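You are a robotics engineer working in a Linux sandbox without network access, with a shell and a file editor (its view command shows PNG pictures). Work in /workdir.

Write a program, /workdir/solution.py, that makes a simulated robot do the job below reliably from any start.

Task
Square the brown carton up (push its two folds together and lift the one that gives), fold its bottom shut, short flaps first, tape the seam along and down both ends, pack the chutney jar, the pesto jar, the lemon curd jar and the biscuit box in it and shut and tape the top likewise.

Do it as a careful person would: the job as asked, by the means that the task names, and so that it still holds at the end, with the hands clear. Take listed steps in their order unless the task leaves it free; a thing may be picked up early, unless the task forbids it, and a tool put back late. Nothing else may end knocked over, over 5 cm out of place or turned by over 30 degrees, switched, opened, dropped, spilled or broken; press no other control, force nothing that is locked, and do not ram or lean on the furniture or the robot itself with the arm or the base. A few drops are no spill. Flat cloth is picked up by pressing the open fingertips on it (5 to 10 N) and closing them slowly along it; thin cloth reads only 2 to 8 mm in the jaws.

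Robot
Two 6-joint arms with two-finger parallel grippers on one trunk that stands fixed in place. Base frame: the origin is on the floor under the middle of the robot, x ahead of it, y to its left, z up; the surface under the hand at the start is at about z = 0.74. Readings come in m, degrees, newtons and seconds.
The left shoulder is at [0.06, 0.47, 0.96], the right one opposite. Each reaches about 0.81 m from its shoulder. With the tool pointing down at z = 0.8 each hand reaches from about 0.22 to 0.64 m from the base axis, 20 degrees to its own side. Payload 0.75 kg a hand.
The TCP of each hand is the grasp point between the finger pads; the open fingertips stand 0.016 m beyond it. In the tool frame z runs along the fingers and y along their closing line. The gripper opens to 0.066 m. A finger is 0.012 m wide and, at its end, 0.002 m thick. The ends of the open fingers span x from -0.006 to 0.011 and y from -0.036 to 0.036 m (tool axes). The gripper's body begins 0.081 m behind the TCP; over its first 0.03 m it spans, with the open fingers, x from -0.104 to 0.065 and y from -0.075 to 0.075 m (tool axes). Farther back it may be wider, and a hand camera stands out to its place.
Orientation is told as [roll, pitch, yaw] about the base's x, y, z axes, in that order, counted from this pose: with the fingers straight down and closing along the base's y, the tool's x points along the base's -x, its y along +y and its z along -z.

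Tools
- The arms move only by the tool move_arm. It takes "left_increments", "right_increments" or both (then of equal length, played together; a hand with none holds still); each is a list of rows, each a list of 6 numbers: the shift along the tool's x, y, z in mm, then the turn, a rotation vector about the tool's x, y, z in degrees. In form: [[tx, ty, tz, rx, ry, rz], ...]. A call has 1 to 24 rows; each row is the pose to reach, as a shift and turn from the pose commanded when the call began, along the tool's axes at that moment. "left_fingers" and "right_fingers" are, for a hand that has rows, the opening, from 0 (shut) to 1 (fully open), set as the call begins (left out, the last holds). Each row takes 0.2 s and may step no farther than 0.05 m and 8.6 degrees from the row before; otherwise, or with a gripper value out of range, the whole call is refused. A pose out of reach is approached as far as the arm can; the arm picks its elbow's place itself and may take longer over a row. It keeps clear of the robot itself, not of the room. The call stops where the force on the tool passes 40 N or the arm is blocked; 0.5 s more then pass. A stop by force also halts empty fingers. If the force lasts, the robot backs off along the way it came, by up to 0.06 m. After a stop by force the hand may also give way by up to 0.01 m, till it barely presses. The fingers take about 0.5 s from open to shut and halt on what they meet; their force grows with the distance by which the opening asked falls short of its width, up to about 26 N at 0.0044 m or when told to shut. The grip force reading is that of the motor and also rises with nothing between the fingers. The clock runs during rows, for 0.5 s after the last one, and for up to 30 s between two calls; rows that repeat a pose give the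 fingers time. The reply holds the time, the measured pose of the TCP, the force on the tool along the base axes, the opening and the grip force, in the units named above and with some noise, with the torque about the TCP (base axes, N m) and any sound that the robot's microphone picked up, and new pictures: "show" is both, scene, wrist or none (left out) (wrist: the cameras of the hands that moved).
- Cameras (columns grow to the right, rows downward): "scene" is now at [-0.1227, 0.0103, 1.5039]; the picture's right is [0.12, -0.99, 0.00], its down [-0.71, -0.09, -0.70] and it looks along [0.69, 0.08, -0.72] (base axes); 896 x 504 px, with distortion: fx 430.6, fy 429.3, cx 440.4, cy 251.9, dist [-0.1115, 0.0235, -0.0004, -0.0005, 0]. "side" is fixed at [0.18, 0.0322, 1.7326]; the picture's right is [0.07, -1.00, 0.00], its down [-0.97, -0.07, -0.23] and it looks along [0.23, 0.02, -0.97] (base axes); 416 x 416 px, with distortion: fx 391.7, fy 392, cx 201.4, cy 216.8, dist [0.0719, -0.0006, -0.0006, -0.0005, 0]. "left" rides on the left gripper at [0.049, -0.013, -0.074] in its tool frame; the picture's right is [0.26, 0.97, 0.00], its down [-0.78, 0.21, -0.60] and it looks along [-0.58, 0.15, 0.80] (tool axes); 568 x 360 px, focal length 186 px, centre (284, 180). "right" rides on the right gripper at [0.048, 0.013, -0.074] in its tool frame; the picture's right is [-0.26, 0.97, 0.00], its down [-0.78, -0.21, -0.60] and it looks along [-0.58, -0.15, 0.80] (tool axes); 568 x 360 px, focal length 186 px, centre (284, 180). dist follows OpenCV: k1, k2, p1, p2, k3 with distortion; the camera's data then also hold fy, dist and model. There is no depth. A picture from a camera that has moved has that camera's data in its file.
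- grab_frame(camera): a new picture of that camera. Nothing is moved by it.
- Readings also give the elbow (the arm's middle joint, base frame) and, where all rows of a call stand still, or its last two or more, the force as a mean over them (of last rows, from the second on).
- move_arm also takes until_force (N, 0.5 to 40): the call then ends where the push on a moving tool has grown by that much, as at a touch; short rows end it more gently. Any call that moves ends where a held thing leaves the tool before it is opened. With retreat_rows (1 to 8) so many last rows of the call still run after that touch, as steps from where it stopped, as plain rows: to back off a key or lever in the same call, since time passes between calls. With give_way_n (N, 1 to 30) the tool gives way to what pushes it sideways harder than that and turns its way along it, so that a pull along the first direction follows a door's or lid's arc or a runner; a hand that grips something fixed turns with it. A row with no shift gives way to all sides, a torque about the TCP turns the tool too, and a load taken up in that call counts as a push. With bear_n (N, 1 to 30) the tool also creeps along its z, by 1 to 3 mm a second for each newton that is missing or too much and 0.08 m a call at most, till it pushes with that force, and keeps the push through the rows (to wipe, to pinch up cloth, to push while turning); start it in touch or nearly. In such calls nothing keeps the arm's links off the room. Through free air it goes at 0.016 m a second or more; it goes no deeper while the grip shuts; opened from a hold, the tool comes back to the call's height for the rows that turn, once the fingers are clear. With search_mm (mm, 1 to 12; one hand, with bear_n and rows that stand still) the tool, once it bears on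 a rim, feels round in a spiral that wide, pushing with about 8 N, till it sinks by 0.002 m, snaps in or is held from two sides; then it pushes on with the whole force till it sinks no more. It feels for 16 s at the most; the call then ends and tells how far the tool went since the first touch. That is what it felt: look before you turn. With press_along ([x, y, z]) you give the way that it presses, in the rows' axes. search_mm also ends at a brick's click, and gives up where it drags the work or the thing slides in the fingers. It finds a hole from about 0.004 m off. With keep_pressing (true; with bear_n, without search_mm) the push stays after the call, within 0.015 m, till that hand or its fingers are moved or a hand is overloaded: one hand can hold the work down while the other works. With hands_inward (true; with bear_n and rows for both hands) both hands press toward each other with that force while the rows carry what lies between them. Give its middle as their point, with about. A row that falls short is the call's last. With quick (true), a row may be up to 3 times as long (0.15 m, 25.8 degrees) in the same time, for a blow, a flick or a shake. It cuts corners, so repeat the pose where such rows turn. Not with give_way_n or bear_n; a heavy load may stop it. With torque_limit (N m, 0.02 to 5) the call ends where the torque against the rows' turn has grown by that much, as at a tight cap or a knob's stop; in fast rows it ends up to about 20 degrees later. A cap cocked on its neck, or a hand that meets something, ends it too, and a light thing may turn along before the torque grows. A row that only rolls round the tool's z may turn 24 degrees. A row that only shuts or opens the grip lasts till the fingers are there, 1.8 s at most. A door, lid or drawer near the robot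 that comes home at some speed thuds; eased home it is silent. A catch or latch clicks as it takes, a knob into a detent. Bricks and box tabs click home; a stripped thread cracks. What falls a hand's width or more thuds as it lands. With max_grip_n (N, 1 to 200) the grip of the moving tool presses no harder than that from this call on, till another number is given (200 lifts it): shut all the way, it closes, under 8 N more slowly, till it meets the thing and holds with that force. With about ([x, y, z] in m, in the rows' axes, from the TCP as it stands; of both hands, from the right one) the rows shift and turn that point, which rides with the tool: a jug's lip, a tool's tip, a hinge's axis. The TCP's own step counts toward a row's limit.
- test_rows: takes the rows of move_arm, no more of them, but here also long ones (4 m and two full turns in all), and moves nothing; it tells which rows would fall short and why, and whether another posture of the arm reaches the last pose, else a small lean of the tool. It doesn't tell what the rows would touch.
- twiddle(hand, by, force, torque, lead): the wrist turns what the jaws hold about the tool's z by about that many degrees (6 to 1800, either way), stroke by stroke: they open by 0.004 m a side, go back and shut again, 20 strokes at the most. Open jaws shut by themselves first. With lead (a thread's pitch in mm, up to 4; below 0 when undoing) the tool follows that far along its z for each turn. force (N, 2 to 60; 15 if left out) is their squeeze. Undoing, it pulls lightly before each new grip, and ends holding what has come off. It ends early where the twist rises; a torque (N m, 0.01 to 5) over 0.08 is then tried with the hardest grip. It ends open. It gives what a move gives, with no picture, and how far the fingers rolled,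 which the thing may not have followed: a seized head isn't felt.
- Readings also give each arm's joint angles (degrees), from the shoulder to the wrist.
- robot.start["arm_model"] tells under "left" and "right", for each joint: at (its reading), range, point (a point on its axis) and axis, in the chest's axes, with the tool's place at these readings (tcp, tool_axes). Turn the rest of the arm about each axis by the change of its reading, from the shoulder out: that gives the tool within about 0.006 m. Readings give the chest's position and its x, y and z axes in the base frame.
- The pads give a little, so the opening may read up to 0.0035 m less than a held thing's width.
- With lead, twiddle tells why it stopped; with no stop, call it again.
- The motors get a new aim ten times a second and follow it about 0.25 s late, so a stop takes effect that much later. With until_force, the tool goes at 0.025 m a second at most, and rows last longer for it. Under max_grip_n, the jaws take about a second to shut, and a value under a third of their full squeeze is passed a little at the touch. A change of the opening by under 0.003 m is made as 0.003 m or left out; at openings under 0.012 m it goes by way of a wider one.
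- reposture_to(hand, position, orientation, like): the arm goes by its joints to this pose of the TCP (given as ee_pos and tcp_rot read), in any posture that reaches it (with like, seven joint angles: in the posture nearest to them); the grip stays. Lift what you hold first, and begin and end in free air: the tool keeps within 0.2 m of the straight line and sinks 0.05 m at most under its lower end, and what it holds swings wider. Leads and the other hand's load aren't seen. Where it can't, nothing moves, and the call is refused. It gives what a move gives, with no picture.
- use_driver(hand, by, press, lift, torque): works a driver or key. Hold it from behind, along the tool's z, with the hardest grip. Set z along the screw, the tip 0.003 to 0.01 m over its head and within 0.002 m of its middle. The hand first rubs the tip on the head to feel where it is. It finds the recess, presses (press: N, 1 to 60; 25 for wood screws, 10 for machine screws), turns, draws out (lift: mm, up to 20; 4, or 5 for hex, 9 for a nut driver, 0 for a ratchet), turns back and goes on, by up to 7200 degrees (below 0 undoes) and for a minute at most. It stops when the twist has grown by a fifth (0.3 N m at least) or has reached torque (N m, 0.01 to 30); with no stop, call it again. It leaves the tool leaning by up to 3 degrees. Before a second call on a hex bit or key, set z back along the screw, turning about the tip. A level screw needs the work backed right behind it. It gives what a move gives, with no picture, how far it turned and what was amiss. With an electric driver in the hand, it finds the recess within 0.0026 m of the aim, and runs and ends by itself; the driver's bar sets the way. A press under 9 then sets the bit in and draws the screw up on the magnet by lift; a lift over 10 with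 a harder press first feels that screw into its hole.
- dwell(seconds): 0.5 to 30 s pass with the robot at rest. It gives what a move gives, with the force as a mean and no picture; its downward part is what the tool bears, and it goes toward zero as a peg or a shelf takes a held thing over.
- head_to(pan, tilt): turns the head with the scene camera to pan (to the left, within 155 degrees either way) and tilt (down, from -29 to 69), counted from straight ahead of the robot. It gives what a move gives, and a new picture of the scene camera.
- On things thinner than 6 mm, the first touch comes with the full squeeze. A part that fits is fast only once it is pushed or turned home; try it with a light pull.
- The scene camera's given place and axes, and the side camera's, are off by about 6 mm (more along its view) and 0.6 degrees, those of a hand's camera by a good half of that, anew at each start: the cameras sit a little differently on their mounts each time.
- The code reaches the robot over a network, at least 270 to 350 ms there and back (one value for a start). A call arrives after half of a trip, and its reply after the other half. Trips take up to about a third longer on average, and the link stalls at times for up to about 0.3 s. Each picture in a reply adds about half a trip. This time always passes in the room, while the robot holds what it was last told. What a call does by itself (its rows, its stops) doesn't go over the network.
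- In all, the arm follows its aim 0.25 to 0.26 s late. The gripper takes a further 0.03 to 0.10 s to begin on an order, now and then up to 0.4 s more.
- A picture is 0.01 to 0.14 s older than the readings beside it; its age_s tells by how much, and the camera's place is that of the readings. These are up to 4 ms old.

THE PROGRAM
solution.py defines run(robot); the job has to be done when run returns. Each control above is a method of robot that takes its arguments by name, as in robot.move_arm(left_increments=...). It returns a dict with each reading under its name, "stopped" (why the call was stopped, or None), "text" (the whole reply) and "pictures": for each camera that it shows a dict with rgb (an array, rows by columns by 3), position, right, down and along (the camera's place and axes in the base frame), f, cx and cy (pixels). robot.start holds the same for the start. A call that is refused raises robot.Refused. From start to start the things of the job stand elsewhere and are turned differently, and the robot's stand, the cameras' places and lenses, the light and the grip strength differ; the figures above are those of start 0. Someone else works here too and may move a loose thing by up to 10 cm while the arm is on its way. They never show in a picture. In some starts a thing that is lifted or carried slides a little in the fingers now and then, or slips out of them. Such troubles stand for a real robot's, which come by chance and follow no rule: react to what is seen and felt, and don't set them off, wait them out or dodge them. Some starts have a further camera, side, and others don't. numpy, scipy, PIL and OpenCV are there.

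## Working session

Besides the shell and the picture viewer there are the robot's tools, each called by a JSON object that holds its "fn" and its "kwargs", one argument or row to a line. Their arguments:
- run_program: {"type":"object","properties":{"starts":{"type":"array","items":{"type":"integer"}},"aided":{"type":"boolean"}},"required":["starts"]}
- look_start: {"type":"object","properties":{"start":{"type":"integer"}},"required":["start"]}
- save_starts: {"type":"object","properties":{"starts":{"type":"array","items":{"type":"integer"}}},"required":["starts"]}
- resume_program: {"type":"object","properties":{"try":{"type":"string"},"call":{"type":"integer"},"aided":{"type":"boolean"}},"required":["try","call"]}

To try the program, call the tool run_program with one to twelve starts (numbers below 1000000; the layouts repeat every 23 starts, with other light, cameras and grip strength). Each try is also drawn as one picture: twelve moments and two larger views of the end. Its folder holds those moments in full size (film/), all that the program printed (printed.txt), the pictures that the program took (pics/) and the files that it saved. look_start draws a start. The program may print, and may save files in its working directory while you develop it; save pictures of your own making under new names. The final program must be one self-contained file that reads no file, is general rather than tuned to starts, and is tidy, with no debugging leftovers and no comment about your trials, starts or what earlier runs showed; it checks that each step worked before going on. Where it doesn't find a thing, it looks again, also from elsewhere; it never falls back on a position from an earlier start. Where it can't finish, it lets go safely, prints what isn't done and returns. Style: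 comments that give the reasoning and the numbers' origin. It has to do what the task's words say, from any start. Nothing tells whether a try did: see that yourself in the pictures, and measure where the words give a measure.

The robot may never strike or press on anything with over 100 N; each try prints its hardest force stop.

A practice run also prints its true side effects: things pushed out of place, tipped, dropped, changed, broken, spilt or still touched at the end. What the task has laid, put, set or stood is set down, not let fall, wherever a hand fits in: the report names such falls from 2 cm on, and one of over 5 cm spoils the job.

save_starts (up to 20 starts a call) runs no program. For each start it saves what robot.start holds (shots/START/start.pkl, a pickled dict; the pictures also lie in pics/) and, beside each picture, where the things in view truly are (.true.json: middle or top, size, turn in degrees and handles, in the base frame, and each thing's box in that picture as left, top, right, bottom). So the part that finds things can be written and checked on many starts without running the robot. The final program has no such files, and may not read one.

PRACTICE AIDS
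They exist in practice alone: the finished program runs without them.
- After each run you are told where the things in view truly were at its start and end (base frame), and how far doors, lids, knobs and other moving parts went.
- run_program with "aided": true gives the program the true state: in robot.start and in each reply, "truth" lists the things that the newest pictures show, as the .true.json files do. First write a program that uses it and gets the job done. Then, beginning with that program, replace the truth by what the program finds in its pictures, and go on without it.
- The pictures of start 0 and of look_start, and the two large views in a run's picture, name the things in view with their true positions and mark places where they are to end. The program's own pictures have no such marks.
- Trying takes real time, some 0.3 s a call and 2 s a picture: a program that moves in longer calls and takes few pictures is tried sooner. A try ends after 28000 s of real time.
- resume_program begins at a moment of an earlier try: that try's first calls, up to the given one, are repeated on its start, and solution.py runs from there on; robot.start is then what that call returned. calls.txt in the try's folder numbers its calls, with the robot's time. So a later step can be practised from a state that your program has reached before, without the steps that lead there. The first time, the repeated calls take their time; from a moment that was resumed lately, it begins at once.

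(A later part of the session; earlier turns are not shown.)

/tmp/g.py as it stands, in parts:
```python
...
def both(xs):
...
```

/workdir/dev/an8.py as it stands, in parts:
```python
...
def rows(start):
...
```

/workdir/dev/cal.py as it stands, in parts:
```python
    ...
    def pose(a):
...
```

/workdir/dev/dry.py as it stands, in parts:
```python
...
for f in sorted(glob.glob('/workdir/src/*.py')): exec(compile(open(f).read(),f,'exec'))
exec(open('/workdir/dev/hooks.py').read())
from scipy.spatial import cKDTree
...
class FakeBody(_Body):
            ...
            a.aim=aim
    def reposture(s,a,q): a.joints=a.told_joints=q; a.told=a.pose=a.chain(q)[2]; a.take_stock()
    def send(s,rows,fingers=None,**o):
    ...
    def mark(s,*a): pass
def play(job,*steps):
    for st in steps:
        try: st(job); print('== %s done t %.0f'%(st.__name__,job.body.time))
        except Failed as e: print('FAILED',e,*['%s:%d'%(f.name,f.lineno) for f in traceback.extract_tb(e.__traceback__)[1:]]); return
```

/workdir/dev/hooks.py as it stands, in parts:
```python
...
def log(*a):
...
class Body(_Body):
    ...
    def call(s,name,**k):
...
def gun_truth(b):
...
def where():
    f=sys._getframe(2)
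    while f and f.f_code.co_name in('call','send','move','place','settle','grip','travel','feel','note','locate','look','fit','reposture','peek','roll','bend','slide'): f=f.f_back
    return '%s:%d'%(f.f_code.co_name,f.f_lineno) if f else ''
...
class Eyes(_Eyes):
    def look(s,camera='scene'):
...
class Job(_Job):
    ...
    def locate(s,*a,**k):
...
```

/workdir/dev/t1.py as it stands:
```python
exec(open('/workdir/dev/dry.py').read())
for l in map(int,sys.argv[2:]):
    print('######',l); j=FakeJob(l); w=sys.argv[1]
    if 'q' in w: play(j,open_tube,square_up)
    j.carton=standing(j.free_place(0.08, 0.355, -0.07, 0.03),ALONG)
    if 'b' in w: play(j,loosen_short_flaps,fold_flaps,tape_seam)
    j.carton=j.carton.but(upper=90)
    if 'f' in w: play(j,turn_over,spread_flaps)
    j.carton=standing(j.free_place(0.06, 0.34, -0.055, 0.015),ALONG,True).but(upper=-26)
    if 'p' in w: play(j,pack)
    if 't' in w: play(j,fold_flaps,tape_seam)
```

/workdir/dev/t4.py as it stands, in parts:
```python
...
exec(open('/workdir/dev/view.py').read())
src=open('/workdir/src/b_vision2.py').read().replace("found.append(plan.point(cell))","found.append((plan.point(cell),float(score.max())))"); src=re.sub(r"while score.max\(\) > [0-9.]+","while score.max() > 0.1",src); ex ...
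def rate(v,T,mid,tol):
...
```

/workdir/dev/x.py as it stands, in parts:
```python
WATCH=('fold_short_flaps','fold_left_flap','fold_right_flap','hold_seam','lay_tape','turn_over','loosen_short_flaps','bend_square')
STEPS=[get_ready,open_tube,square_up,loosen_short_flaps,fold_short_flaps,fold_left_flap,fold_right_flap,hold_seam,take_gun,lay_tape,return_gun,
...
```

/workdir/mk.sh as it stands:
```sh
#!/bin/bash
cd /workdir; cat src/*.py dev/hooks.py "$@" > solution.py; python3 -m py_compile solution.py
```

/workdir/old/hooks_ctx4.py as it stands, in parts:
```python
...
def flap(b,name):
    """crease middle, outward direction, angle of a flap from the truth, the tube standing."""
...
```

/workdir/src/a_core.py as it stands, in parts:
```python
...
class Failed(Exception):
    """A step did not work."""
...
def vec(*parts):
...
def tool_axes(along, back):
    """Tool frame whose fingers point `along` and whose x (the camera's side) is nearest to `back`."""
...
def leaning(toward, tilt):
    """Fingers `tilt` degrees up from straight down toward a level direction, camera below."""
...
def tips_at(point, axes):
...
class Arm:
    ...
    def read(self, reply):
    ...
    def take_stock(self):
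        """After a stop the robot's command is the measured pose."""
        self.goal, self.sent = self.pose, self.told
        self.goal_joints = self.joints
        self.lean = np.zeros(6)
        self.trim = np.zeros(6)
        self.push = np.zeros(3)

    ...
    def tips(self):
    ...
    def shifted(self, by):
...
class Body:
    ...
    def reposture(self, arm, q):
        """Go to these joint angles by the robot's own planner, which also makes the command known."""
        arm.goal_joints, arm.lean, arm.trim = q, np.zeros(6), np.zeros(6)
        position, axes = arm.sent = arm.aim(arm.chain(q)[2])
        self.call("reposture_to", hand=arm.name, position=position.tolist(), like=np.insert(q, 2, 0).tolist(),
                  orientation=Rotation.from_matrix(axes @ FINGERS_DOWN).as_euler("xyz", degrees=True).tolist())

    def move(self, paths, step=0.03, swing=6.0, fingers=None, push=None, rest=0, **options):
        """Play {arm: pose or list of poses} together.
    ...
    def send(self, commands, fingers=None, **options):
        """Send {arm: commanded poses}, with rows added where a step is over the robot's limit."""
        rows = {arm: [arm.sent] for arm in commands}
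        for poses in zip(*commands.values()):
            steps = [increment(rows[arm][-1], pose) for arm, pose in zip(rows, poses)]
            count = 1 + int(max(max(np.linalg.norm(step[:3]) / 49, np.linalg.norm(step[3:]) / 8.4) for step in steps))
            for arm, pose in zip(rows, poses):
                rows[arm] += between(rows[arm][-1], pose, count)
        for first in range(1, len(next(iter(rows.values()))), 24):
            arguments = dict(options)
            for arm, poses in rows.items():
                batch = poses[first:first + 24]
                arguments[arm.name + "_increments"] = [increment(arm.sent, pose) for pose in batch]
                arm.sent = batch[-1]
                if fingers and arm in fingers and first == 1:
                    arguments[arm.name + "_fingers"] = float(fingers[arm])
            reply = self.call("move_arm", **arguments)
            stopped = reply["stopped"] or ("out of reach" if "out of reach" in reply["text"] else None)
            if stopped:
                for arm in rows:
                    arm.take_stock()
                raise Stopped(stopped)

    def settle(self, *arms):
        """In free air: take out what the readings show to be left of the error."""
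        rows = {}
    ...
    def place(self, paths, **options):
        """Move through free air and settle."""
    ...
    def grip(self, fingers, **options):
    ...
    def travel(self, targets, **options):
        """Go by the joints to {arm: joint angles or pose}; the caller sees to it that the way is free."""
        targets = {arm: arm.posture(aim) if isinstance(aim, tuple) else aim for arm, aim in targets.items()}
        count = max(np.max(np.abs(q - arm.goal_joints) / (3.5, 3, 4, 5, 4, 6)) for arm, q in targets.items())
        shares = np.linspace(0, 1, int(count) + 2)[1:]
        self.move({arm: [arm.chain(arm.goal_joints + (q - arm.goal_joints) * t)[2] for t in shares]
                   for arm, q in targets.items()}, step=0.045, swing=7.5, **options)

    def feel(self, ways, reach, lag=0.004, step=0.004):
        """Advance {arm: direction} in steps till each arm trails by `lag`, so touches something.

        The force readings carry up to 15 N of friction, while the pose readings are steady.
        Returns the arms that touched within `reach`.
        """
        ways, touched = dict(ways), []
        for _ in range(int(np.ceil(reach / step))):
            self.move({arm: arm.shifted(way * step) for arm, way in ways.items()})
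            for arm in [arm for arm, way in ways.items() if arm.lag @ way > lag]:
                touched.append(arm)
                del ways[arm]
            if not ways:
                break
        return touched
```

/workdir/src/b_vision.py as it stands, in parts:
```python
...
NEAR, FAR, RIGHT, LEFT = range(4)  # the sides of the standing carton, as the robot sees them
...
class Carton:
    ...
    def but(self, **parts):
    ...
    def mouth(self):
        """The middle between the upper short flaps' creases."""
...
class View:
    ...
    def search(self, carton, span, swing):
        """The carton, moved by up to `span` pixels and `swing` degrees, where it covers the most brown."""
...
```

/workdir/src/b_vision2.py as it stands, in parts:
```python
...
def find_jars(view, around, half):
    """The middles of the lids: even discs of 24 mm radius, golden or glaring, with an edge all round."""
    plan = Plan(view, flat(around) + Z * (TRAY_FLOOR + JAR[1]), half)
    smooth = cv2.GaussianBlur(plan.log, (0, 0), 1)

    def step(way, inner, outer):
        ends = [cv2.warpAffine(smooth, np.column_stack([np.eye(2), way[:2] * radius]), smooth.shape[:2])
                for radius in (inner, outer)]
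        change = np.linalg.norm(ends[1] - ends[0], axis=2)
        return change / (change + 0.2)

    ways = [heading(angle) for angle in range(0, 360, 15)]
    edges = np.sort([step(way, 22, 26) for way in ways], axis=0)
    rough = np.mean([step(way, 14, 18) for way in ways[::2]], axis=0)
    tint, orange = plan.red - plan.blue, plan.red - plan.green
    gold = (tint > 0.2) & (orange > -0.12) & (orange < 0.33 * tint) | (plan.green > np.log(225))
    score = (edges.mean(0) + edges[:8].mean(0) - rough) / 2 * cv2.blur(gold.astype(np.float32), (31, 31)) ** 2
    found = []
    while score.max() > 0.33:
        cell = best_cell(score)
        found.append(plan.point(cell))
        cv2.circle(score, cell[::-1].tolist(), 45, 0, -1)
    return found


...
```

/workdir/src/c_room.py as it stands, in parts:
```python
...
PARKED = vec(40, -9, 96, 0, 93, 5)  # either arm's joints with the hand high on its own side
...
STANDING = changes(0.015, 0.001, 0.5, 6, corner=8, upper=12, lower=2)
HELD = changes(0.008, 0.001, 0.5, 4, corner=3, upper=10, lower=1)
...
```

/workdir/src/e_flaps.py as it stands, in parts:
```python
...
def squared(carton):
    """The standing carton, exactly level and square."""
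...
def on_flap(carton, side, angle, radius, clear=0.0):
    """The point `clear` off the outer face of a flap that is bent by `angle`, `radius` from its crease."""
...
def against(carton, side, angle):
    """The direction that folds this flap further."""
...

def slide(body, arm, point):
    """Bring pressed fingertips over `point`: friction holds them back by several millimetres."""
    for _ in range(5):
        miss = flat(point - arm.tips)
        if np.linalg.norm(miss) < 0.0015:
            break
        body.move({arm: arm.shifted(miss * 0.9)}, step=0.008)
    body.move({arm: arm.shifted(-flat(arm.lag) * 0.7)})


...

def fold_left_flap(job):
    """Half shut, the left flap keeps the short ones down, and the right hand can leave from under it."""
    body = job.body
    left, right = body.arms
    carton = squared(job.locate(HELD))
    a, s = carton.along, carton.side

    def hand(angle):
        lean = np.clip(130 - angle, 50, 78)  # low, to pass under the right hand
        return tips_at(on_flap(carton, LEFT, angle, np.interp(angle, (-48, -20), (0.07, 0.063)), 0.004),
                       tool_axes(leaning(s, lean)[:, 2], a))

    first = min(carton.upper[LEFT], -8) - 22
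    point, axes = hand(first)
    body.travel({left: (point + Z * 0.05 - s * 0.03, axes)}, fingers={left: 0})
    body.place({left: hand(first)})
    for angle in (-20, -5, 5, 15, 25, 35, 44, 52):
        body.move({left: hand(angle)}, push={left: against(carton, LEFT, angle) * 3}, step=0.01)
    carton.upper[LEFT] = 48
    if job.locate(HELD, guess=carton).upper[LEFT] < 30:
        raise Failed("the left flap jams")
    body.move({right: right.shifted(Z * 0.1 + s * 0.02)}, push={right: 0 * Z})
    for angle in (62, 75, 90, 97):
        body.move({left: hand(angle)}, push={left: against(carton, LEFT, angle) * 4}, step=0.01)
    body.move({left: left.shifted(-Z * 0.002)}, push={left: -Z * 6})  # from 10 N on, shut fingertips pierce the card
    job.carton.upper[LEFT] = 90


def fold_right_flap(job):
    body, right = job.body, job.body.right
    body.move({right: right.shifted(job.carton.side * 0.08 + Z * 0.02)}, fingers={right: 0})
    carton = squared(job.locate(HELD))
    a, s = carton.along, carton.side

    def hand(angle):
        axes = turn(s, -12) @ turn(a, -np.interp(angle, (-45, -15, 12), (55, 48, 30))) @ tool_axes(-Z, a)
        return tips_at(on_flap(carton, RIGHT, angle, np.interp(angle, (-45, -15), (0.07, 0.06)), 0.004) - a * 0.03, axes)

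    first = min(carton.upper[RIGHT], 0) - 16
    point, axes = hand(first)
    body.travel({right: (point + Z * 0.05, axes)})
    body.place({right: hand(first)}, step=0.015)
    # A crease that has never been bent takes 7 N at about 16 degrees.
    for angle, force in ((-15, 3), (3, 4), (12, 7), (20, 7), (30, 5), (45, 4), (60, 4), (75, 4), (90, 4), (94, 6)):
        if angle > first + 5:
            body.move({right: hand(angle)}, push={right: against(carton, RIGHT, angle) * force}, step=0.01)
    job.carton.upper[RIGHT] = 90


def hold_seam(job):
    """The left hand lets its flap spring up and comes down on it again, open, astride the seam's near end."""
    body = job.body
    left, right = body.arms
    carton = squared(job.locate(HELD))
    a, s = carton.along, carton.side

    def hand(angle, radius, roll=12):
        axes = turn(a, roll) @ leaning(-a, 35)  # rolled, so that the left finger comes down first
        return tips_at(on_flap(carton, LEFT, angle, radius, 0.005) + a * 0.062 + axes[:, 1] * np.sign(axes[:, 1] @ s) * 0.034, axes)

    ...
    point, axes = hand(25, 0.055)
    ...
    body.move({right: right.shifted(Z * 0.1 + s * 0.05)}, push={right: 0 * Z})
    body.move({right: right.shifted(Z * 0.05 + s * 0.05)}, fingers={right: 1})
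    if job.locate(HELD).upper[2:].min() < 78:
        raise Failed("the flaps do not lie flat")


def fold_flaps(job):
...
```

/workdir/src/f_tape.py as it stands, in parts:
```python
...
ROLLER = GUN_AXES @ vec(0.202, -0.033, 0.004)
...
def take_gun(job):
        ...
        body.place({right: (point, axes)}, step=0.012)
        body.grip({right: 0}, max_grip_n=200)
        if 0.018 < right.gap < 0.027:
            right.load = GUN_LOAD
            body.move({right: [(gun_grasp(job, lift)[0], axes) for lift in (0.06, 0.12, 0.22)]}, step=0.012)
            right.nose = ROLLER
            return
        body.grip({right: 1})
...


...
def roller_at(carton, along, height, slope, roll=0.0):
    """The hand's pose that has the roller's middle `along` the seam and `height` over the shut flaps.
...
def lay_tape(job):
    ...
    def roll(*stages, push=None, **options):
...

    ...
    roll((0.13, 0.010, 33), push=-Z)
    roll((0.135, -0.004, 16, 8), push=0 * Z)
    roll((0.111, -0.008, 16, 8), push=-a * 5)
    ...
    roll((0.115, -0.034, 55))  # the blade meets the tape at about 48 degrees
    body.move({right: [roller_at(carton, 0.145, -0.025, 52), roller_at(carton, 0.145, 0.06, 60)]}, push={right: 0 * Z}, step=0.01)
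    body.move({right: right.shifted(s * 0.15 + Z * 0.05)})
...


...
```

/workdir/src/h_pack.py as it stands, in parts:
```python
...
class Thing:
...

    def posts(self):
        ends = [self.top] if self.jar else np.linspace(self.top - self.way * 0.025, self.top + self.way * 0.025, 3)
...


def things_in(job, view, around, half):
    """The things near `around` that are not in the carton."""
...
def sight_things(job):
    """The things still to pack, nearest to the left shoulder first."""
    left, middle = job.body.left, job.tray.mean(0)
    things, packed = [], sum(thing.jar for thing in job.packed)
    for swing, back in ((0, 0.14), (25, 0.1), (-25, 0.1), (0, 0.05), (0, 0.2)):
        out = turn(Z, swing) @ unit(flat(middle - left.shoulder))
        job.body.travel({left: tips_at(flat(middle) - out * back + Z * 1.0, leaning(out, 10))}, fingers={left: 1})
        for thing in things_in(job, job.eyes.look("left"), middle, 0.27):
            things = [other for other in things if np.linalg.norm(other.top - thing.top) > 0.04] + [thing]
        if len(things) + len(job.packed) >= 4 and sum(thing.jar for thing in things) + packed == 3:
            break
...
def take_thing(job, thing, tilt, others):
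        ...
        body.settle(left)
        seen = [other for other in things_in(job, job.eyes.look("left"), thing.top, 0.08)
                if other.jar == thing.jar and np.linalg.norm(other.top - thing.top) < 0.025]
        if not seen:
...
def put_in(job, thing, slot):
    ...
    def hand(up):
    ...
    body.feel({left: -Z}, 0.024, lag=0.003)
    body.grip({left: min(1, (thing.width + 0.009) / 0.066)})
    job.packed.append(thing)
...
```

```bash
cd /workdir; python3 - <<'E'
s=open('src/b_vision2.py').read()
s=s.replace("while score.max() > 0.33:","while score.max() > 0.36:")
open('src/b_vision2.py','w').write(s)

s=open('src/e_flaps.py').read()
a=s.index('def slide('); b=s.index('def fold_left_flap')
s=s[:a]+'''def ratchet(body, arm, hand, way, angle, last):
    """Push a short flap from `angle` to `last`; `hand` and `way` give pose and direction for an angle.

    In a tube that is not quite square the flap's corner wedges against a long flap.  That would square the
    tube, did the push not pin it to the table: so wherever the push passes some 15 N, the hand lets up.
    """
    for _ in range(16):
        body.move({arm: hand(angle)}, push={arm: way(angle) * 4}, step=0.01)
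        if arm.lag @ way(angle) > 0.013:
            body.move({arm: (arm.pose[0] - way(angle) * 0.002, arm.goal[1])}, push={arm: 0 * Z}, step=0.015)
            angle = min(angle + 3, last)
        elif angle < last:
            angle = min(angle + 11, last)
        else:
            return
    raise Failed("a short flap jams")


def fold_short_flaps(job):
    """Push the short flaps in against each other, which squares the tube, and leave the right hand holding both.

    Their edges end up 50 mm apart, and its open fingers span 70: it has to be within 5 mm of the middle.
    """
    body = job.body
    left, right = body.arms
    carton, reach = squared(job.locate(STANDING)), 0.066
    a = carton.along

    def near(angle):
        point = on_flap(carton, NEAR, angle, np.interp(angle, (-42, -15, 30), (0.07, 0.06, 0.05)), 0.005)
        return tips_at(point, leaning(-carton.along, np.interp(angle, (-25, 30), (65, 40))))

    def far(angle):
        point = on_flap(carton, FAR, angle, np.interp(angle, (-42, -15, 45, 60), (0.066, 0.058, 0.058, reach)))
        return tips_at(point + carton.axes @ vec(0.0345, 0.018, 0.002), tool_axes(-Z, carton.side))

    first = min(*carton.upper[:2], 20) - 14
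    for arm, (point, axes) in ((right, far(first)), (left, near(first))):
        body.travel({arm: (point + Z * 0.05, axes)}, fingers={arm: arm is right})
    body.place({left: near(first), right: far(first)}, step=0.015)
    for angle in (-15, 5, 25, 42):
        if angle > first + 5:
            body.move({left: near(angle), right: far(angle)},
                      push={left: against(carton, NEAR, angle) * 4, right: against(carton, FAR, angle) * 4}, step=0.01)
    ratchet(body, left, near, functools.partial(against, carton, NEAR), 53, 90)
    carton = squared(job.locate(HELD, guess=carton.but(upper=(100, 52, *carton.upper[2:]))))
    for _ in range(4):
        # The finger slides on the flap up to about 65 degrees; beyond that it would drag the carton along.
        ratchet(body, right, far, functools.partial(against, carton, FAR), 55, 88)
        carton = squared(job.locate(HELD, guess=carton.but(upper=(100, 90, *carton.upper[2:]))))
        miss = (carton.mouth - right.tips) @ carton.along
        if abs(miss) < 0.003:
            break
        reach = np.clip(reach + miss / 2, 0.06, 0.07)
    else:
        raise Failed("the right hand does not come to rest between the short flaps")
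    body.move({left: [left.shifted(Z * 0.03 + a * 0.02), left.shifted(Z * 0.11 + a * 0.08)]}, push={left: 0 * Z})
    body.move({right: right.shifted(-Z * 0.003)}, push={right: -Z * 5})
    body.move({left: left.shifted(Y * 0.12 + Z * 0.04)})
    body.travel({left: PARKED})
    job.carton.upper[:2] = 90


def push_flap(job, arm, side, hand, stages):
    """Fold a long flap through stages of angle and force.  The fingertips' lag tells when it jams."""
    for angle, force in stages:
        way = against(job.carton, side, angle)
        job.body.move({arm: hand(angle)}, push={arm: way * force}, step=0.01)
        if arm.lag @ way > 0.022:
            raise Failed("a long flap jams")
    job.carton.upper[side] = min(angle, 90)


def check_shut(job, arm):
    """Fingertips that press on shut flaps are 7 mm over the short flaps' creases, and up to 8 more as they lean."""
    if not 0 < arm.tips[2] - job.carton.mouth[2] < 0.019:
        raise Failed("a long flap does not lie flat")


'''+s[b:]
a=s.index('    for angle in (-20, -5, 5, 15, 25, 35, 44, 52):'); b=s.index('def fold_right_flap')
s=s[:a]+'''    push_flap(job, left, LEFT, hand, [(angle, 3) for angle in (-20, -5, 5, 15, 25, 35, 44, 52)])
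    if (job.locate(HELD).centre - carton.centre) @ s > 0.008:
        raise Failed("the left flap jams, and the carton slides")
    body.move({right: right.shifted(Z * 0.1 + s * 0.02)}, push={right: 0 * Z})
    push_flap(job, left, LEFT, hand, ((62, 4), (75, 4), (90, 4), (97, 6)))  # from 10 N on, shut fingertips pierce the card
    check_shut(job, left)


'''+s[b:]
a=s.index('    for angle, force in ((-15, 3), (3, 4)'); b=s.index('def hold_seam')
s=s[:a]+'''    stages = (-15, 3), (3, 4), (12, 7), (20, 7), (30, 5), (45, 4), (60, 4), (75, 4), (90, 4), (94, 6)
    push_flap(job, right, RIGHT, hand, [stage for stage in stages if stage[0] > first + 5])
    check_shut(job, right)


'''+s[b:]
s=s.replace('''    body.move({right: right.shifted(Z * 0.05 + s * 0.05)}, fingers={right: 1})
    if job.locate(HELD).upper[2:].min() < 78:
        raise Failed("the flaps do not lie flat")
''','''    body.move({right: right.shifted(Z * 0.05 + s * 0.05)}, fingers={right: 1})
    check_shut(job, left)
    if job.locate(HELD).upper[2:].min() < 78:
        raise Failed("the long flaps do not lie flat")
''')
open('src/e_flaps.py','w').write(s)

s=open('src/f_tape.py').read()
s=s.replace('''        body.grip({right: 0}, max_grip_n=200)
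''','''        body.grip({right: 0}, max_grip_n=11)  # in a hard grip it would not swing
''').replace('''(0.06, 0.12, 0.22)]}, step=0.012)
            right.nose = ROLLER
''','''(0.06, 0.12, 0.22)]}, step=0.012, rest=3)
            body.grip({right: 0}, max_grip_n=200)
            right.nose = ROLLER
''')
a=s.index('    roll((0.135, -0.004, 16, 8)'); b=s.index('    body.move({right: [roller_at(carton, 0.145')
s=s[:a]+'''    roll((0.135, 0.0, 13, 8), push=0 * Z)
    roll((0.111, -0.002, 13, 8), push=-a * 5)
    # The pressed roller hangs 1 to 2 cm below its goal.  On the low, upright carton the gripper meets the
    # robot's platform at a depth of 30 mm.
    for depth in (0.008, 0.014, 0.02, 0.026):
        roll((0.111, -depth, 13, 8))
    roll((0.115, -0.026, 55))  # the blade meets the tape at about 48 degrees
'''+s[b:]
open('src/f_tape.py','w').write(s)

s=open('src/h_pack.py').read()
s=s.replace('''    def posts(self):''','''    def near(self, other, within):
        return self.jar == other.jar and np.linalg.norm(self.top - other.top) < within

    def posts(self):''')
s=s.replace('''    """The things still to pack, nearest to the left shoulder first."""''','''    """The things still to pack, nearest to the left shoulder first.

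    A thing counts once two pictures agree on its place; a pattern on the table shifts between them.
    """''')
s=s.replace("things, packed = [], sum(","things, seen, packed = [], [], sum(")
s=s.replace('''        for thing in things_in(job, job.eyes.look("left"), middle, 0.27):
            things = [other for other in things if np.linalg.norm(other.top - thing.top) > 0.04] + [thing]
''','''        found = things_in(job, job.eyes.look("left"), middle, 0.27)
        for thing in found:
            if any(thing.near(other, 0.007) for other in seen):
                things = [other for other in things if not thing.near(other, 0.04)] + [thing]
        seen += found
''')
s=s.replace("((0, 0.14), (25, 0.1), (-25, 0.1), (0, 0.05), (0, 0.2))","((0, 0.14), (25, 0.1), (0, 0.2), (-25, 0.1), (0, 0.05), (25, 0.18))")
s=s.replace('''        seen = [other for other in things_in(job, job.eyes.look("left"), thing.top, 0.08)
                if other.jar == thing.jar and np.linalg.norm(other.top - thing.top) < 0.025]''','''        seen = [other for other in things_in(job, job.eyes.look("left"), thing.top, 0.08) if thing.near(other, 0.025)]''')
s=s.replace("body.grip({left: min(1, (thing.width + 0.009) / 0.066)})","body.grip({left: min(1, (thing.width + 0.009) / 0.066)}, max_grip_n=200)")
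open('src/h_pack.py','w').write(s)

s=open('dev/hooks.py').read()
s=s.replace("'roll','bend','slide')","'roll','bend','ratchet','push_flap')")
s+='''
_take_gun=take_gun
def take_gun(job):
    _take_gun(job); b=job.body
    if b.T:
        b.call('grab_frame',camera='right'); b.call('grab_frame',camera='scene'); log('#%d gun'%(b.n-1),gun_truth(b)[-40:],'gap %.1f'%(b.right.gap*1000))
'''
open('dev/hooks.py','w').write(s)
s=open('dev/x.py').read()
s=s.replace("WATCH=('fold_short_flaps','fold_left_flap','fold_right_flap','hold_seam','lay_tape','turn_over','loosen_short_flaps','bend_square')","WATCH=('fold_short_flaps','fold_left_flap','fold_right_flap','hold_seam','lay_tape','turn_over','put_in')")
open('dev/x.py','w').write(s)
E
sed -i 's/^def play/def play/' dev/dry.py; tail -12 dev/dry.py; python3 dev/t1.py bt 0 10 2>&1 | tail -30; grep -E "fold_(left|right)_flap|hold_seam" -A1 runs/101_start{0,11,16,22}/trace.txt | grep -E ':(1442|146[0-9]|148[0-9]) ' | awk '{print $1,$2,$3,$4,$5,$6,$7,$8}' | sed 's/runs.101_start//; s/.trace.txt//' | awk '/right_flap/{l=$0;next}{if(l)print l; l="";print}' | grep -E '1442|right_flap|148[12]' | head -24
```

```text
        s.things=[Thing(flat(t['centre'])+Z*t['foot_top_z'][1],None if 'jar' in n else heading(t['yaw']+90)) for n,t in T.items() if 'jar' in n or 'biscuit' in n]
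        globals()['things_in']=lambda job,v,around,half:[t for t in s.things if t not in s.packed and np.abs(t.top-around)[:2].max()<half]
        globals()['check_hold']=lambda *a:None
    def locate(s,doubt,*hands,guess=None,**k): s.carton=guess or s.carton; return s.carton
    def survey(s): pass
    def seek_gun(s): pass
    def peek(s,*a): pass
    def mark(s,*a): pass
def play(job,*steps):
    for st in steps:
        try: st(job); print('== %s done t %.0f'%(st.__name__,job.body.time))
        except Failed as e: print('FAILED',e,*['%s:%d'%(f.name,f.lineno) for f in traceback.extract_tb(e.__traceback__)[1:]]); return
FAILED a long flap does not lie flat fold_flaps:222 fold_left_flap:172 check_shut:148
fold_short_flaps:120 r   54   30   78    0   71  -16 (348 -77 878) room 40 q5 71 step 1 rad 0.49 hh 0.004
fold_short_flaps:120 r   55   31   80    0   70  -15 (340 -74 868) room 39 q5 70 step 1 rad 0.48 hh 0.004
fold_short_flaps:120 r   55   31   81    0   68  -15 (337 -73 856) room 39 q5 68 step 1 rad 0.48 hh 0.004
fold_short_flaps:120 r   55   32   82    0   66  -15 (335 -72 844) room 38 q5 66 step 1 rad 0.48 hh 0.005
fold_short_flaps:128 l   87   19   92  -43   59   86 (216 -10 954) room 38 q5 47 step 3 rad 0.43 hh 0.009
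fold_left_flap:167 l   37   41   92   92   70  -41 (358 -4 902) room 29 q5 70 step 1 rad 0.46 hh 0.010
fold_left_flap:167 l   38   42   91   93   69  -41 (355 -14 897) room 28 q5 69 step 1 rad 0.46 hh 0.008 box 0.017
FAILED a long flap does not lie flat fold_flaps:222 fold_left_flap:172 check_shut:148
###### 10
loosen_short_flaps:66 r   49   20   88  -22   51  -14 (453 -115 943) room 44 q5 47 step 7 rad 0.42  box 0.000
loosen_short_flaps:66 r   49   20   88   30   69  -28 (289 -55 943) room 43 q5 60 step 4 rad 0.42  box 0.005
== loosen_short_flaps done t 30
fold_short_flaps:120 r   48   23   76    0   81  -22 (374 -121 951) room 44 q5 81 step 1 rad 0.47 hh 0.004
fold_short_flaps:120 r   49   23   78    0   79  -21 (366 -118 941) room 46 q5 79 step 1 rad 0.47 hh 0.004
fold_short_flaps:120 r   49   23   80    0   77  -21 (363 -117 929) room 47 q5 77 step 1 rad 0.47 hh 0.004
fold_short_flaps:120 r   50   24   81    0   75  -20 (361 -116 917) room 46 q5 75 step 1 rad 0.46 hh 0.005 box 0.011
fold_short_flaps:128 l   84   25   68  -38   71   71 (242 -54 1028) room 34 q5 58 step 3 rad 0.48 hh 0.009
fold_left_flap:167 l   39   40   75   87   68  -23 (384 -48 975) room 30 q5 68 step 1 rad 0.51 hh 0.010
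fold_left_flap:167 l   40   41   74   87   67  -23 (381 -58 970) room 29 q5 67 step 1 rad 0.51 hh 0.008
FAILED a long flap does not lie flat fold_flaps:222 fold_left_flap:172 check_shut:148
fold_short_flaps:110 l   95   26   99  -76   64  119 (205 -28 939) room 26 q5 59 step 5 rad 0.43 hh 0.016 box 0.006
fold_short_flaps:120 r   51   27   83    0   69  -19 (354 -101 878) room 42 q5 69 step 1 rad 0.47 hh 0.004
fold_short_flaps:120 r   52   28   85    0   68  -18 (346 -98 868) room 42 q5 68 step 1 rad 0.47 hh 0.004
fold_short_flaps:120 r   53   28   86    0   66  -17 (343 -97 856) room 42 q5 66 step 1 rad 0.47 hh 0.004
fold_short_flaps:120 r   53   29   87    0   64  -17 (341 -96 844) room 41 q5 64 step 1 rad 0.47 hh 0.005
fold_short_flaps:128 l   86   23   85  -42   61   84 (222 -34 954) room 34 q5 49 step 3 rad 0.46 hh 0.009
fold_left_flap:167 l   39   43   86   92   68  -38 (364 -28 902) room 27 q5 68 step 1 rad 0.48 hh 0.010
fold_left_flap:167 l   40   45   85   93   67  -38 (361 -38 897) room 25 q5 67 step 1 rad 0.48 hh 0.008 box 0.017
FAILED a long flap does not lie flat fold_flaps:222 fold_left_flap:172 check_shut:148
0:265 fold_left_flap:1442 l(362 -68 920) lag(-0 3 -11)
0:292 fold_right_flap:1463 r(373 -117 919) lag(-0 1 -6)
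0:299 hold_seam:1481 l(309 -33 1001) lag(2 -1 1)
0:301 hold_seam:1482 l(309 -36 969) lag(-0 -1 2)
0:303 hold_seam:1482 l(309 -37 971) lag(0 -0 -1)
11:285 fold_left_flap:1442 l(379 -95 919) lag(-3 1 -10)
11:312 fold_right_flap:1463 r(389 -139 918) lag(1 -1 -5)
11:319 hold_seam:1481 l(327 -60 1001) lag(-0 0 2)
11:321 hold_seam:1482 l(325 -61 970) lag(1 -1 1)
11:323 hold_seam:1482 l(326 -62 970) lag(0 -0 2)
16:287 fold_left_flap:1442 l(403 -44 919) lag(-0 2 -10)
16:314 fold_right_flap:1463 r(416 -87 919) lag(0 -1 -5)
16:321 hold_seam:1481 l(350 -9 1003) lag(2 -0 -0)
16:323 hold_seam:1482 l(348 -12 971) lag(2 -0 0)
16:325 hold_seam:1482 l(349 -12 969) lag(1 0 3)
22:309 fold_left_flap:1442 l(371 -68 919) lag(-2 1 -9)
22:336 fold_right_flap:1463 r(387 -106 920) lag(-0 -0 -6)
22:343 hold_seam:1481 l(314 -31 1015) lag(2 -1 -12)
22:345 hold_seam:1482 l(316 -34 983) lag(-1 -0 -11)
22:347 hold_seam:1482 l(314 -34 974) lag(0 1 -2)
```

```bash
cd /workdir; sed -i "s/globals()\['check_hold'\]=lambda \*a:None/globals()['check_hold']=globals()['check_shut']=lambda *a:None/" dev/dry.py
sed -i 's/leaning(-carton.along, np.interp(angle, (-25, 30), (65, 40))))/leaning(-carton.along, np.interp(angle, (-25, 30, 60, 90), (65, 40, 40, 50))))/' src/e_flaps.py; python3 dev/t1.py bt 22 2>&1 | cut -c1-130| tail -40; SED='s/hold_seam//' W=200 ./TR 101_start22 336 356
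```

```text
###### 22
loosen_short_flaps:66 r   52   22   84  -23   53  -11 (442 -86 943) room 42 q5 51 step 6 rad 0.44  box 0.000
loosen_short_flaps:66 r   52   22   83   30   69  -24 (278 -26 943) room 41 q5 61 step 4 rad 0.44  box 0.005
== loosen_short_flaps done t 30
fold_short_flaps:116 l   79   30   84  -56   51   90 (306 -52 921) room 40 q5 51 step 3 rad 0.48 hh 0.011
fold_short_flaps:120 r   51   26   70    0   83  -19 (363 -92 951) room 42 q5 83 step 1 rad 0.48 hh 0.006
fold_short_flaps:120 r   52   26   73    0   81  -18 (355 -89 941) room 44 q5 81 step 1 rad 0.48 hh 0.004
fold_short_flaps:120 r   53   26   75    0   79  -17 (352 -88 929) room 44 q5 79 step 1 rad 0.48 hh 0.004
fold_short_flaps:120 r   53   27   76    0   77  -17 (350 -87 917) room 43 q5 77 step 1 rad 0.48 hh 0.005 box 0.011
fold_left_flap:167 l   37   36   84   88   69  -28 (373 -19 975) room 34 q5 69 step 1 rad 0.48 hh 0.010
fold_left_flap:167 l   38   37   84   88   68  -28 (370 -29 970) room 33 q5 68 step 1 rad 0.48 hh 0.008
fold_right_flap:191 r   39   16  100   34   48   43 (377 -96 920) room 54 q5 48 step 1 rad 0.41  box 0.001
== fold_flaps done t 129
take_gun:34 r   -2    9  104    1   60  171 (471 -481 920) room 4 q5 60 step 6 rad 0.31 
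take_gun:40 r   -2   21  112    2   39  170 (471 -481 800) room 4 q5 39 step 3 rad 0.38 
take_gun:41 r   -2   28  113    2   31  170 (471 -481 750) room 5 q5 31 step 2 rad 0.38 
take_gun:45 r   -1   13   87    1   72  172 (511 -476 970) room 3 q5 33 step 2 rad 0.38 
return_gun:57 r   -1   13   87    1   72  172 (511 -476 970) room 3 q5 72 step 5 rad 0.25  box 0.014
return_gun:59 r   -2   28  113    2   31  170 (471 -481 752) room 3 q5 31 step 2 rad 0.38 
return_gun:61 r   -2   10  106    1   57  171 (471 -481 902) room 4 q5 36 step 5 rad 0.38 
== tape_seam done t 272
fold_short_flaps:116 l   80   35   93  -65   46  106 (291 -37 848) room 35 q5 46 step 4 rad 0.46 hh 0.011 box 0.006
fold_short_flaps:120 r   54   30   78    0   71  -16 (348 -77 878) room 40 q5 71 step 1 rad 0.49 hh 0.006
fold_short_flaps:120 r   55   31   80    0   70  -15 (340 -74 868) room 39 q5 70 step 1 rad 0.48 hh 0.004
fold_short_flaps:120 r   55   31   81    0   68  -15 (337 -73 856) room 39 q5 68 step 1 rad 0.48 hh 0.004
fold_short_flaps:120 r   55   32   82    0   66  -15 (335 -72 844) room 38 q5 66 step 1 rad 0.48 hh 0.005
fold_left_flap:167 l   37   41   92   92   70  -41 (358 -4 902) room 29 q5 70 step 1 rad 0.46 hh 0.010
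fold_left_flap:167 l   38   42   91   93   69  -41 (355 -14 897) room 28 q5 69 step 1 rad 0.46 hh 0.008 box 0.017
fold_right_flap:191 r   42   23  105   41   37   35 (362 -81 847) room 47 q5 37 step 1 rad 0.41  box 0.003
== fold_flaps done t 380
take_gun:34 r   -2    9  104    1   60  171 (471 -481 920) room 4 q5 60 step 6 rad 0.31 
take_gun:40 r   -2   21  112    2   39  170 (471 -481 800) room 4 q5 39 step 3 rad 0.38 
take_gun:41 r   -2   28  113    2   31  170 (471 -481 750) room 5 q5 31 step 2 rad 0.38 
take_gun:45 r   -1   13   87    1   72  172 (511 -476 970) room 3 q5 33 step 2 rad 0.38 
return_gun:57 r   -1   13   87    1   72  172 (511 -476 970) room 3 q5 72 step 4 rad 0.27 
return_gun:59 r   -2   28  113    2   31  170 (471 -481 752) room 3 q5 31 step 2 rad 0.38 
return_gun:61 r   -2   10  106    1   57  171 (471 -481 902) room 4 q5 36 step 5 rad 0.38 
== tape_seam done t 525

336 fold_right_flap:1463 r(387 -106 920) lag(-0 -0 -6) F(-2 -5 18) T (361 -79 866) yaw 160 c87 u(90 90 90 90)
339 :1478 l(383 -26 989) lag(-1 -3 -10) F(8 -8 -1) T (362 -78 866) yaw 160 c87 u(90 90 90 53)
341 :1479 l(345 -15 1020) lag(-0 -1 -11) F(8 -8 -0) T (362 -78 866) yaw 160 c87 u(90 90 90 53)
343 :1481 l(314 -31 1015) lag(2 -1 -12) F(3 -10 1) T (362 -78 866) yaw 160 c87 u(90 90 90 53)
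345 :1482 l(316 -34 983) lag(-1 -0 -11) F(0 -1 3) T (362 -78 866) yaw 160 c87 u(90 90 90 53)
347 :1482 l(314 -34 974) lag(0 1 -2) F(1 -1 3) T (362 -78 866) yaw 160 c87 u(90 90 90 53)
349 :1483 l(306 -55 931) lag(1 0 -3) F(-1 0 6) T (362 -78 866) yaw 160 c87 u(90 90 90 89)
351 :1484 l(305 -57 923) lag(3 3 -8) F(-4 10 14) T (362 -78 866) yaw 160 c87 u(90 90 90 90)
353 :1485 r(370 -153 1015) lag(0 -0 -2) F(1 1 -3) T (361 -80 866) yaw 160 c87 u(90 90 90 90)
355 :1486 r(351 -200 1064) lag(2 -0 -0) F(1 1 -5) T (361 -80 866) yaw 160 c87 u(90 90 90 90)
```

```bash
cd /workdir; awk '$1>=270 && /^[0-9]/ && / l\(/' runs/101_start22/trace.txt | sed -E 's/ r\(.*//; s/ g[0-9.]+//' | awk 'NR%2==1' | cut -c1-90 | head -36; sed -n '/== fold_left/,$p' runs/101_start22/log.txt | grep -v '^#' | cut -c1-170 | head -20
```

```text
271 fold_short_flaps:1414 l(239 85 1065) lag(2 -2 -8) F(1 -6 0) q5 68
276 fold_left_flap:1432 l(414 59 1027) lag(0 0 -10) F(-7 4 1) q5 79
280 fold_left_flap:1433 l(407 34 972) lag(-3 -2 -4) F(-8 4 2) q5 75
284 fold_left_flap:1435 l(391 -1 985) lag(2 2 -7) F(-6 6 1) q5 73
288 fold_left_flap:1435 l(387 -19 984) lag(-1 -0 -7) F(-6 8 2) q5 70
292 fold_left_flap:1435 l(381 -37 979) lag(-2 -2 -10) F(-7 9 3) q5 69
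296 fold_left_flap:1435 l(376 -51 970) lag(-2 -0 -13) F(-3 7 5) q5 67
303 fold_left_flap:1441 l(373 -64 956) lag(-3 -0 -21) F(-5 6 6) q5 59
307 fold_left_flap:1441 l(371 -68 919) lag(-2 1 -8) F(1 -1 7) q5 58
339 hold_seam:1478 l(383 -26 989) lag(-1 -3 -10) F(8 -8 -1) q5 65
343 hold_seam:1481 l(314 -31 1015) lag(2 -1 -12) F(3 -10 1) q5 52
347 hold_seam:1482 l(314 -34 974) lag(0 1 -2) F(1 -1 3) q5 47
351 hold_seam:1484 l(305 -57 923) lag(3 3 -8) F(-4 10 14) q5 56
== fold_left_flap call 274 t 448
== fold_right_flap call 310 t 484
== hold_seam call 337 t 513
== take_gun call 357 t 536
== lay_tape call 367 t 560
STOPPED 377 stopped in row 1 (right hand): the force on the tool passed its limit at 40 N (the readings are from after the lay_tape:1586
FAILED 378 Stopped('stopped in row 1 (right hand): the force on the tool passed its limit at 40 N (the readings are from after the stop); the commanded pose is now the me
```

```bash
cd /workdir; awk '$1>=150 && $1<=274 && /^[0-9]/ && / l\(/' runs/101_start22/trace.txt | sed -E 's/ r\(.*//; s/ g[0-9.]+//' | cut -c1-80 | awk '{printf "%s | ", $0; if(NR%2==0) print ""}' | tail -22; grep -n STOPPED runs/101_start22/log.txt | cut -c1-60; grep -E '^\s+\[' runs/101_start22/log.txt | cut -c1-250 | head; awk '$1>=100 && $1<=150 && /^[0-9]/' runs/101_start22/trace.txt | grep pop_open | cut -c1-170 | tail -22
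```

```text
153 pop_open:1155 l(412 13 748) lag(-10 -5 -1) F(-7 10 1) q5 53 | 154 pop_open:1157 l(412 6 748) lag(-12 -8 -1) F(-7 11 0) q5 54 | 
155 pop_open:1157 l(405 -25 746) lag(-10 -6 1) F(2 2 1) q5 48 | 156 pop_open:1157 l(396 -47 747) lag(-5 -3 -0) F(8 -7 -7) q5 33 | 
157 pop_open:1157 l(393 -61 749) lag(-3 0 -2) F(1 -0 2) q5 31 | 158 pop_open:1157 l(405 -53 753) lag(-3 0 -6) F(-7 11 2) q5 35 | 
159 pop_open:1157 l(417 -44 753) lag(-4 -1 -6) F(-9 12 2) q5 46 | 160 pop_open:1157 l(426 -33 754) lag(-7 -2 -7) F(-8 14 2) q5 55 | 
162 open_tube:1173 l(413 -8 908) lag(-2 1 -11) F(1 -1 -5) q5 67 | 163 open_tube:1176 l(298 272 1071) lag(1 -2 -5) F(4 -4 2) q5 93 | 
176 bend_square:1236 l(311 12 1030) lag(1 -1 -12) F(-6 12 -6) q5 104 | 178 bend_square:1237 l(315 -9 1016) lag(-2 -1 -13) F(-5 10 -3) q5 103 | 
180 bend_square:1237 l(311 -10 1001) lag(1 0 2) F(-1 3 -0) q5 101 | 182 bend_square:1238 l(308 -9 961) lag(4 -0 -3) F(2 -3 3) q5 94 | 
184 bend_square:1239 l(309 -10 960) lag(4 0 -2) F(3 -8 5) q5 94 | 186 bend_square:1253 l(330 6 972) lag(-3 -3 -3) F(8 -13 2) q5 87 | 
188 bend_square:1253 l(333 31 967) lag(-3 -6 -0) F(7 -9 -3) q5 59 | 190 bend_square:1253 l(326 36 961) lag(-3 -6 0) F(6 -7 -3) q5 34 | 
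192 bend_square:1253 l(318 18 953) lag(-17 -14 3) F(2 9 0) q5 27 | 194 bend_square:1253 l(323 23 970) lag(-0 -2 -5) F(-4 6 -3) q5 50 | 
196 bend_square:1253 l(335 21 979) lag(-3 -1 -10) F(-7 15 -3) q5 106 | 198 bend_square:1254 l(335 21 978) lag(-3 -1 -10) F(-4 8 -3) q5 106 | 
200 bend_square:1255 l(331 50 1030) lag(1 0 -11) F(9 -14 5) q5 111 | 202 bend_square:1256 l(297 272 1070) lag(2 -2 -4) F(5 -4 4) q5 92 | 
236 fold_short_flaps:1400 l(269 -46 1028) lag(1 1 -11) F(-1 9 -1) q5 65 | 238 fold_short_flaps:1401 l(270 -47 979) lag(-0 2 -11) F(-0 -2 3) q5 60 | 
240 fold_short_flaps:1401 l(270 -45 969) lag(-1 -0 -1) F(-1 -1 4) q5 59 | 242 fold_short_flaps:1404 l(291 -50 962) lag(-1 -2 -3) F(-4 11 0) q5 61 | 
244 fold_short_flaps:1404 l(302 -59 952) lag(4 2 -7) F(-5 8 4) q5 59 | 246 fold_short_flaps:1404 l(308 -63 944) lag(5 3 -12) F(-7 11 7) q5 58 | 
248 fold_short_flaps:1404 l(311 -66 938) lag(6 5 -21) F(-5 2 19) q5 56 | 250 fold_short_flaps:1404 l(321 -60 918) lag(-4 -1 -6) F(1 -3 6) q5 55 | 
252 fold_short_flaps:1409 l(321 -59 911) lag(-3 -2 -4) F(0 -2 6) q5 55 | 267 fold_short_flaps:1412 l(240 -37 1026) lag(2 0 -9) F(-0 -2 -4) q5 70 | 
271 fold_short_flaps:1414 l(239 85 1065) lag(2 -2 -8) F(1 -6 0) q5 68 | 273 fold_short_flaps:1415 l(298 272 1071) lag(1 -3 -6) F(-0 -1 -4) q5 92 | 
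14:STOPPED 117 stopped in row 1 (right hand): the force on t
43:STOPPED 377 stopped in row 1 (right hand): the force on t
129 pop_open:1138 l(372 -12 754) lag(0 1 -3) F(1 1 3) g0.0 q5 52 r(306 -395 755) lag(-2 2 -2) F(-3 1 4) g0.0 q5 44
130 pop_open:1138 l(371 -11 751) lag(1 1 0) F(-6 8 2) g0.0 q5 52 r(306 -394 754) lag(-2 1 0) F(-0 0 2) g0.0 q5 44
131 pop_open:1139 l(373 -13 750) lag(-1 2 -1) F(-7 7 2) g0.0 q5 52 r(305 -393 751) lag(-1 0 0) F(-3 2 4) g0.0 q5 44
132 pop_open:1139 l(372 -12 748) lag(-1 2 -2) F(-3 5 3) g0.0 q5 52 r(306 -393 747) lag(-2 1 1) F(-2 -0 4) g0.0 q5 44
133 pop_open:1139 l(374 -15 746) lag(-2 4 -3) F(0 1 1) g0.0 q5 51 r(306 -393 747) lag(-2 1 -2) F(-8 -3 18) g0.0 q5 44
134 pop_open:1139 r(306 -393 747) lag(-2 1 -5) F(-12 -5 32) g0.0 q5 44
135 pop_open:1140 l(374 -14 745) lag(-2 4 -3) F(-2 2 3) g0.0 q5 51 r(306 -393 747) lag(-2 1 1) F(2 -3 -2) g0.0 q5 44
136 pop_open:1142 r(306 -393 747) lag(-1 7 1) F(1 -9 4) g0.3 q5 43
137 pop_open:1142 r(306 -379 747) lag(0 0 0) F(2 -2 -4) g0.0 q5 43
138 pop_open:1142 r(307 -372 747) lag(0 0 0) F(3 -1 -1) g0.0 q5 42
139 pop_open:1142 r(308 -365 747) lag(1 -0 0) F(1 -2 0) g0.0 q5 42
140 pop_open:1142 r(309 -360 747) lag(1 1 0) F(-1 -3 1) g0.0 q5 42
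141 pop_open:1142 r(312 -355 747) lag(-1 4 1) F(-4 -7 5) g0.0 q5 42
142 pop_open:1142 r(317 -352 747) lag(-4 7 1) F(-3 -9 -0) g0.0 q5 41
143 pop_open:1142 r(321 -347 747) lag(-7 9 0) F(-6 -10 2) g0.0 q5 41
144 pop_open:1142 r(323 -345 748) lag(-8 14 -0) F(-6 -15 7) g0.0 q5 41
145 pop_open:1142 r(327 -341 748) lag(-10 17 -0) F(-8 -18 10) g0.0 q5 40
146 pop_open:1149 r(330 -342 748) lag(-4 1 0) F(-6 -8 5) g0.0 q5 42
147 pop_open:1149 r(325 -341 756) lag(2 -0 2) F(1 -10 -6) g0.0 q5 42
148 pop_open:1149 r(325 -338 769) lag(2 -1 -1) F(1 -14 -5) g0.0 q5 42
149 pop_open:1149 r(326 -335 779) lag(1 -2 -1) F(1 -16 -5) g0.0 q5 43
150 pop_open:1149 r(326 -330 796) lag(2 -2 0) F(1 -10 -3) g0.0 q5 43
```

```bash
cd /workdir; grep -h "FAILED" runs/101_start{22,10,5}/log.txt | cut -c1-600; awk '$1>=113 && $1<=120 && /^[0-9]/' runs/101_start22/trace.txt | cut -c1-170; grep -rh "commanded pose" runs/*/printed.txt runs/*/log.txt 2>/dev/null | sed -E 's/^.*stopped/stopped/; s/[0-9]+/N/g' | cut -c1-400 | sort | uniq -c | sort -rn | head -8
```

```text
FAILED 378 Stopped('stopped in row 1 (right hand): the force on the tool passed its limit at 40 N (the readings are from after the stop); the commanded pose is now the measured one') lay_tape:1586 place:319 move:281 send:304
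FAILED 242 Stopped('stopped in row 1 (right hand): the force on the tool passed its limit at 43 N (the readings are from after the stop); the commanded pose is now the measured one') fold_short_flaps:1409 move:281 send:304
FAILED 335 Stopped('stopped in row 2 (right hand): the force on the tool passed its limit at 40 N (the readings are from after the stop); the commanded pose is now the measured one') fold_right_flap:1463 move:281 send:304
113 pop_open:1138 l(371 -11 751) lag(1 1 1) F(-4 6 2) g0.0 q5 52 r(303 -393 753) lag(0 -0 1) F(3 -1 -1) g0.0 q5 44
114 pop_open:1139 l(372 -12 748) lag(-0 1 1) F(-5 8 3) g0.0 q5 52 r(303 -391 750) lag(1 -1 1) F(-0 0 3) g0.0 q5 44
115 pop_open:1139 l(372 -12 744) lag(-1 1 1) F(-4 6 3) g0.0 q5 52 r(303 -392 747) lag(0 -1 1) F(-4 0 10) g0.0 q5 44
116 pop_open:1139 l(373 -13 744) lag(-1 2 -1) F(-1 1 3) g0.0 q5 51 r(303 -392 747) lag(0 -1 -2) F(-12 -6 26) g0.0 q5 44
117 pop_open:1139 l(373 -14 742) lag(-1 3 -3) F(-1 2 -0) g0.0 q5 51 r(305 -392 747) lag(-1 -1 -5) F(1 0 1) g0.0 q5 44
118 open_tube:1173 l(380 13 906) lag(-2 2 -14) F(4 -6 -3) g0.0 q5 68 r(303 -407 848) lag(-0 1 -1) F(1 0 -6) g0.0 q5 56
119 open_tube:1176 l(300 273 1071) lag(-1 -4 -6) F(4 -5 2) g0.0 q5 93
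      2 stopped in row N (right hand): the force on the tool passed its limit at N N (the readings are from after the stop); the commanded pose is now the measured one
      2 stopped in row N (right hand): the arm was blocked (hand on something outside); the commanded pose is now the 
      2 stopped in row N (left hand): the force on the tool passed its limit at N N (the readings are from after the stop); the commanded pose is now the measured one
      2 stopped in row N (left hand): the arm was blocked; the commanded pose is now the measured one
      1 stopped in row N (right hand): the force on the tool passed its limit at N N (the readings are from after the stop); the commanded pose is now the measured one') lay_tape:N place:N move:N send:N
      1 stopped in row N (right hand): the force on the tool passed its limit at N N (the readings are from after the stop); the commanded pose is now the measured one') fold_short_flaps:N move:N send:N
      1 stopped in row N (right hand): the force on the tool passed its limit at N N (the readings are from after the stop); the commanded pose is now the measured one') fold_right_flap:N move:N send:N
      1 stopped in row N (left hand): the force on the tool passed its limit at N N (the readings are from after the stop); the commanded pose is now the measured one') open_tube:N pop_open:N move:N send:N
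```

```bash
cd /workdir; python3 - <<'E'
s=open('src/a_core.py').read()
s=s.replace('''        """After a stop the robot's command is the measured pose."""
        self.goal, self.sent = self.pose, self.told
''','''        """Begin anew from where the arm is; `lost` stays set till its command is known for sure."""
        self.goal, self.sent, self.lost = self.pose, self.told, True
''')
s=s.replace('''        arm.goal_joints, arm.lean, arm.trim = q, np.zeros(6), np.zeros(6)
''','''        arm.goal_joints, arm.lean, arm.trim, arm.lost = q, np.zeros(6), np.zeros(6), False
''')
s=s.replace('''            if stopped:
                for arm in rows:
                    arm.take_stock()
''','''            if stopped:
                row = re.search(r"row (\\d+) \\((\\w+) hand", stopped)
                for arm, poses in rows.items():
                    arm.take_stock()
                    if row and row[2] != arm.name:  # only the stopped hand's command becomes its measured pose
                        arm.sent = poses[min(first + int(row[1]), len(poses)) - 1]
''')
s=s.replace('''step=0.045, swing=7.5, **options)
''','''step=0.045, swing=7.5, **options)
        for arm in targets:
            if arm.lost:
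                self.reposture(arm, arm.goal_joints)
''')
s=s.replace('''        The force readings carry up to 15 N of friction, while the pose readings are steady.
        Returns the arms that touched within `reach`.''','''        The pose readings are steady, while the force readings carry up to 15 N of friction; only the upward
        one, with about 5 N, is of use too.  Returns the arms that touched within `reach`.''')
s=s.replace("if arm.lag @ way > lag]:","if arm.lag @ way > lag or -arm.force[2] * way[2] > 12]:")
open('src/a_core.py','w').write(s)
E
sed -i 's/def reposture(s,a,q): a.joints=a.told_joints=q; a.told=a.pose=a.chain(q)\[2\]; a.take_stock()/def reposture(s,a,q): a.joints=a.told_joints=q; a.told=a.pose=a.chain(q)[2]; a.take_stock(); a.lost=False/' dev/dry.py
python3 dev/t1.py qbfpt 3 2>&1 | grep -E "==|FAIL|Error"; ./mk.sh dev/x.py
```

```text
== open_tube done t 90
== square_up done t 149
== loosen_short_flaps done t 181
== fold_flaps done t 280
== tape_seam done t 423
== turn_over done t 470
== spread_flaps done t 523
== pack done t 683
== fold_flaps done t 791
== tape_seam done t 935
```

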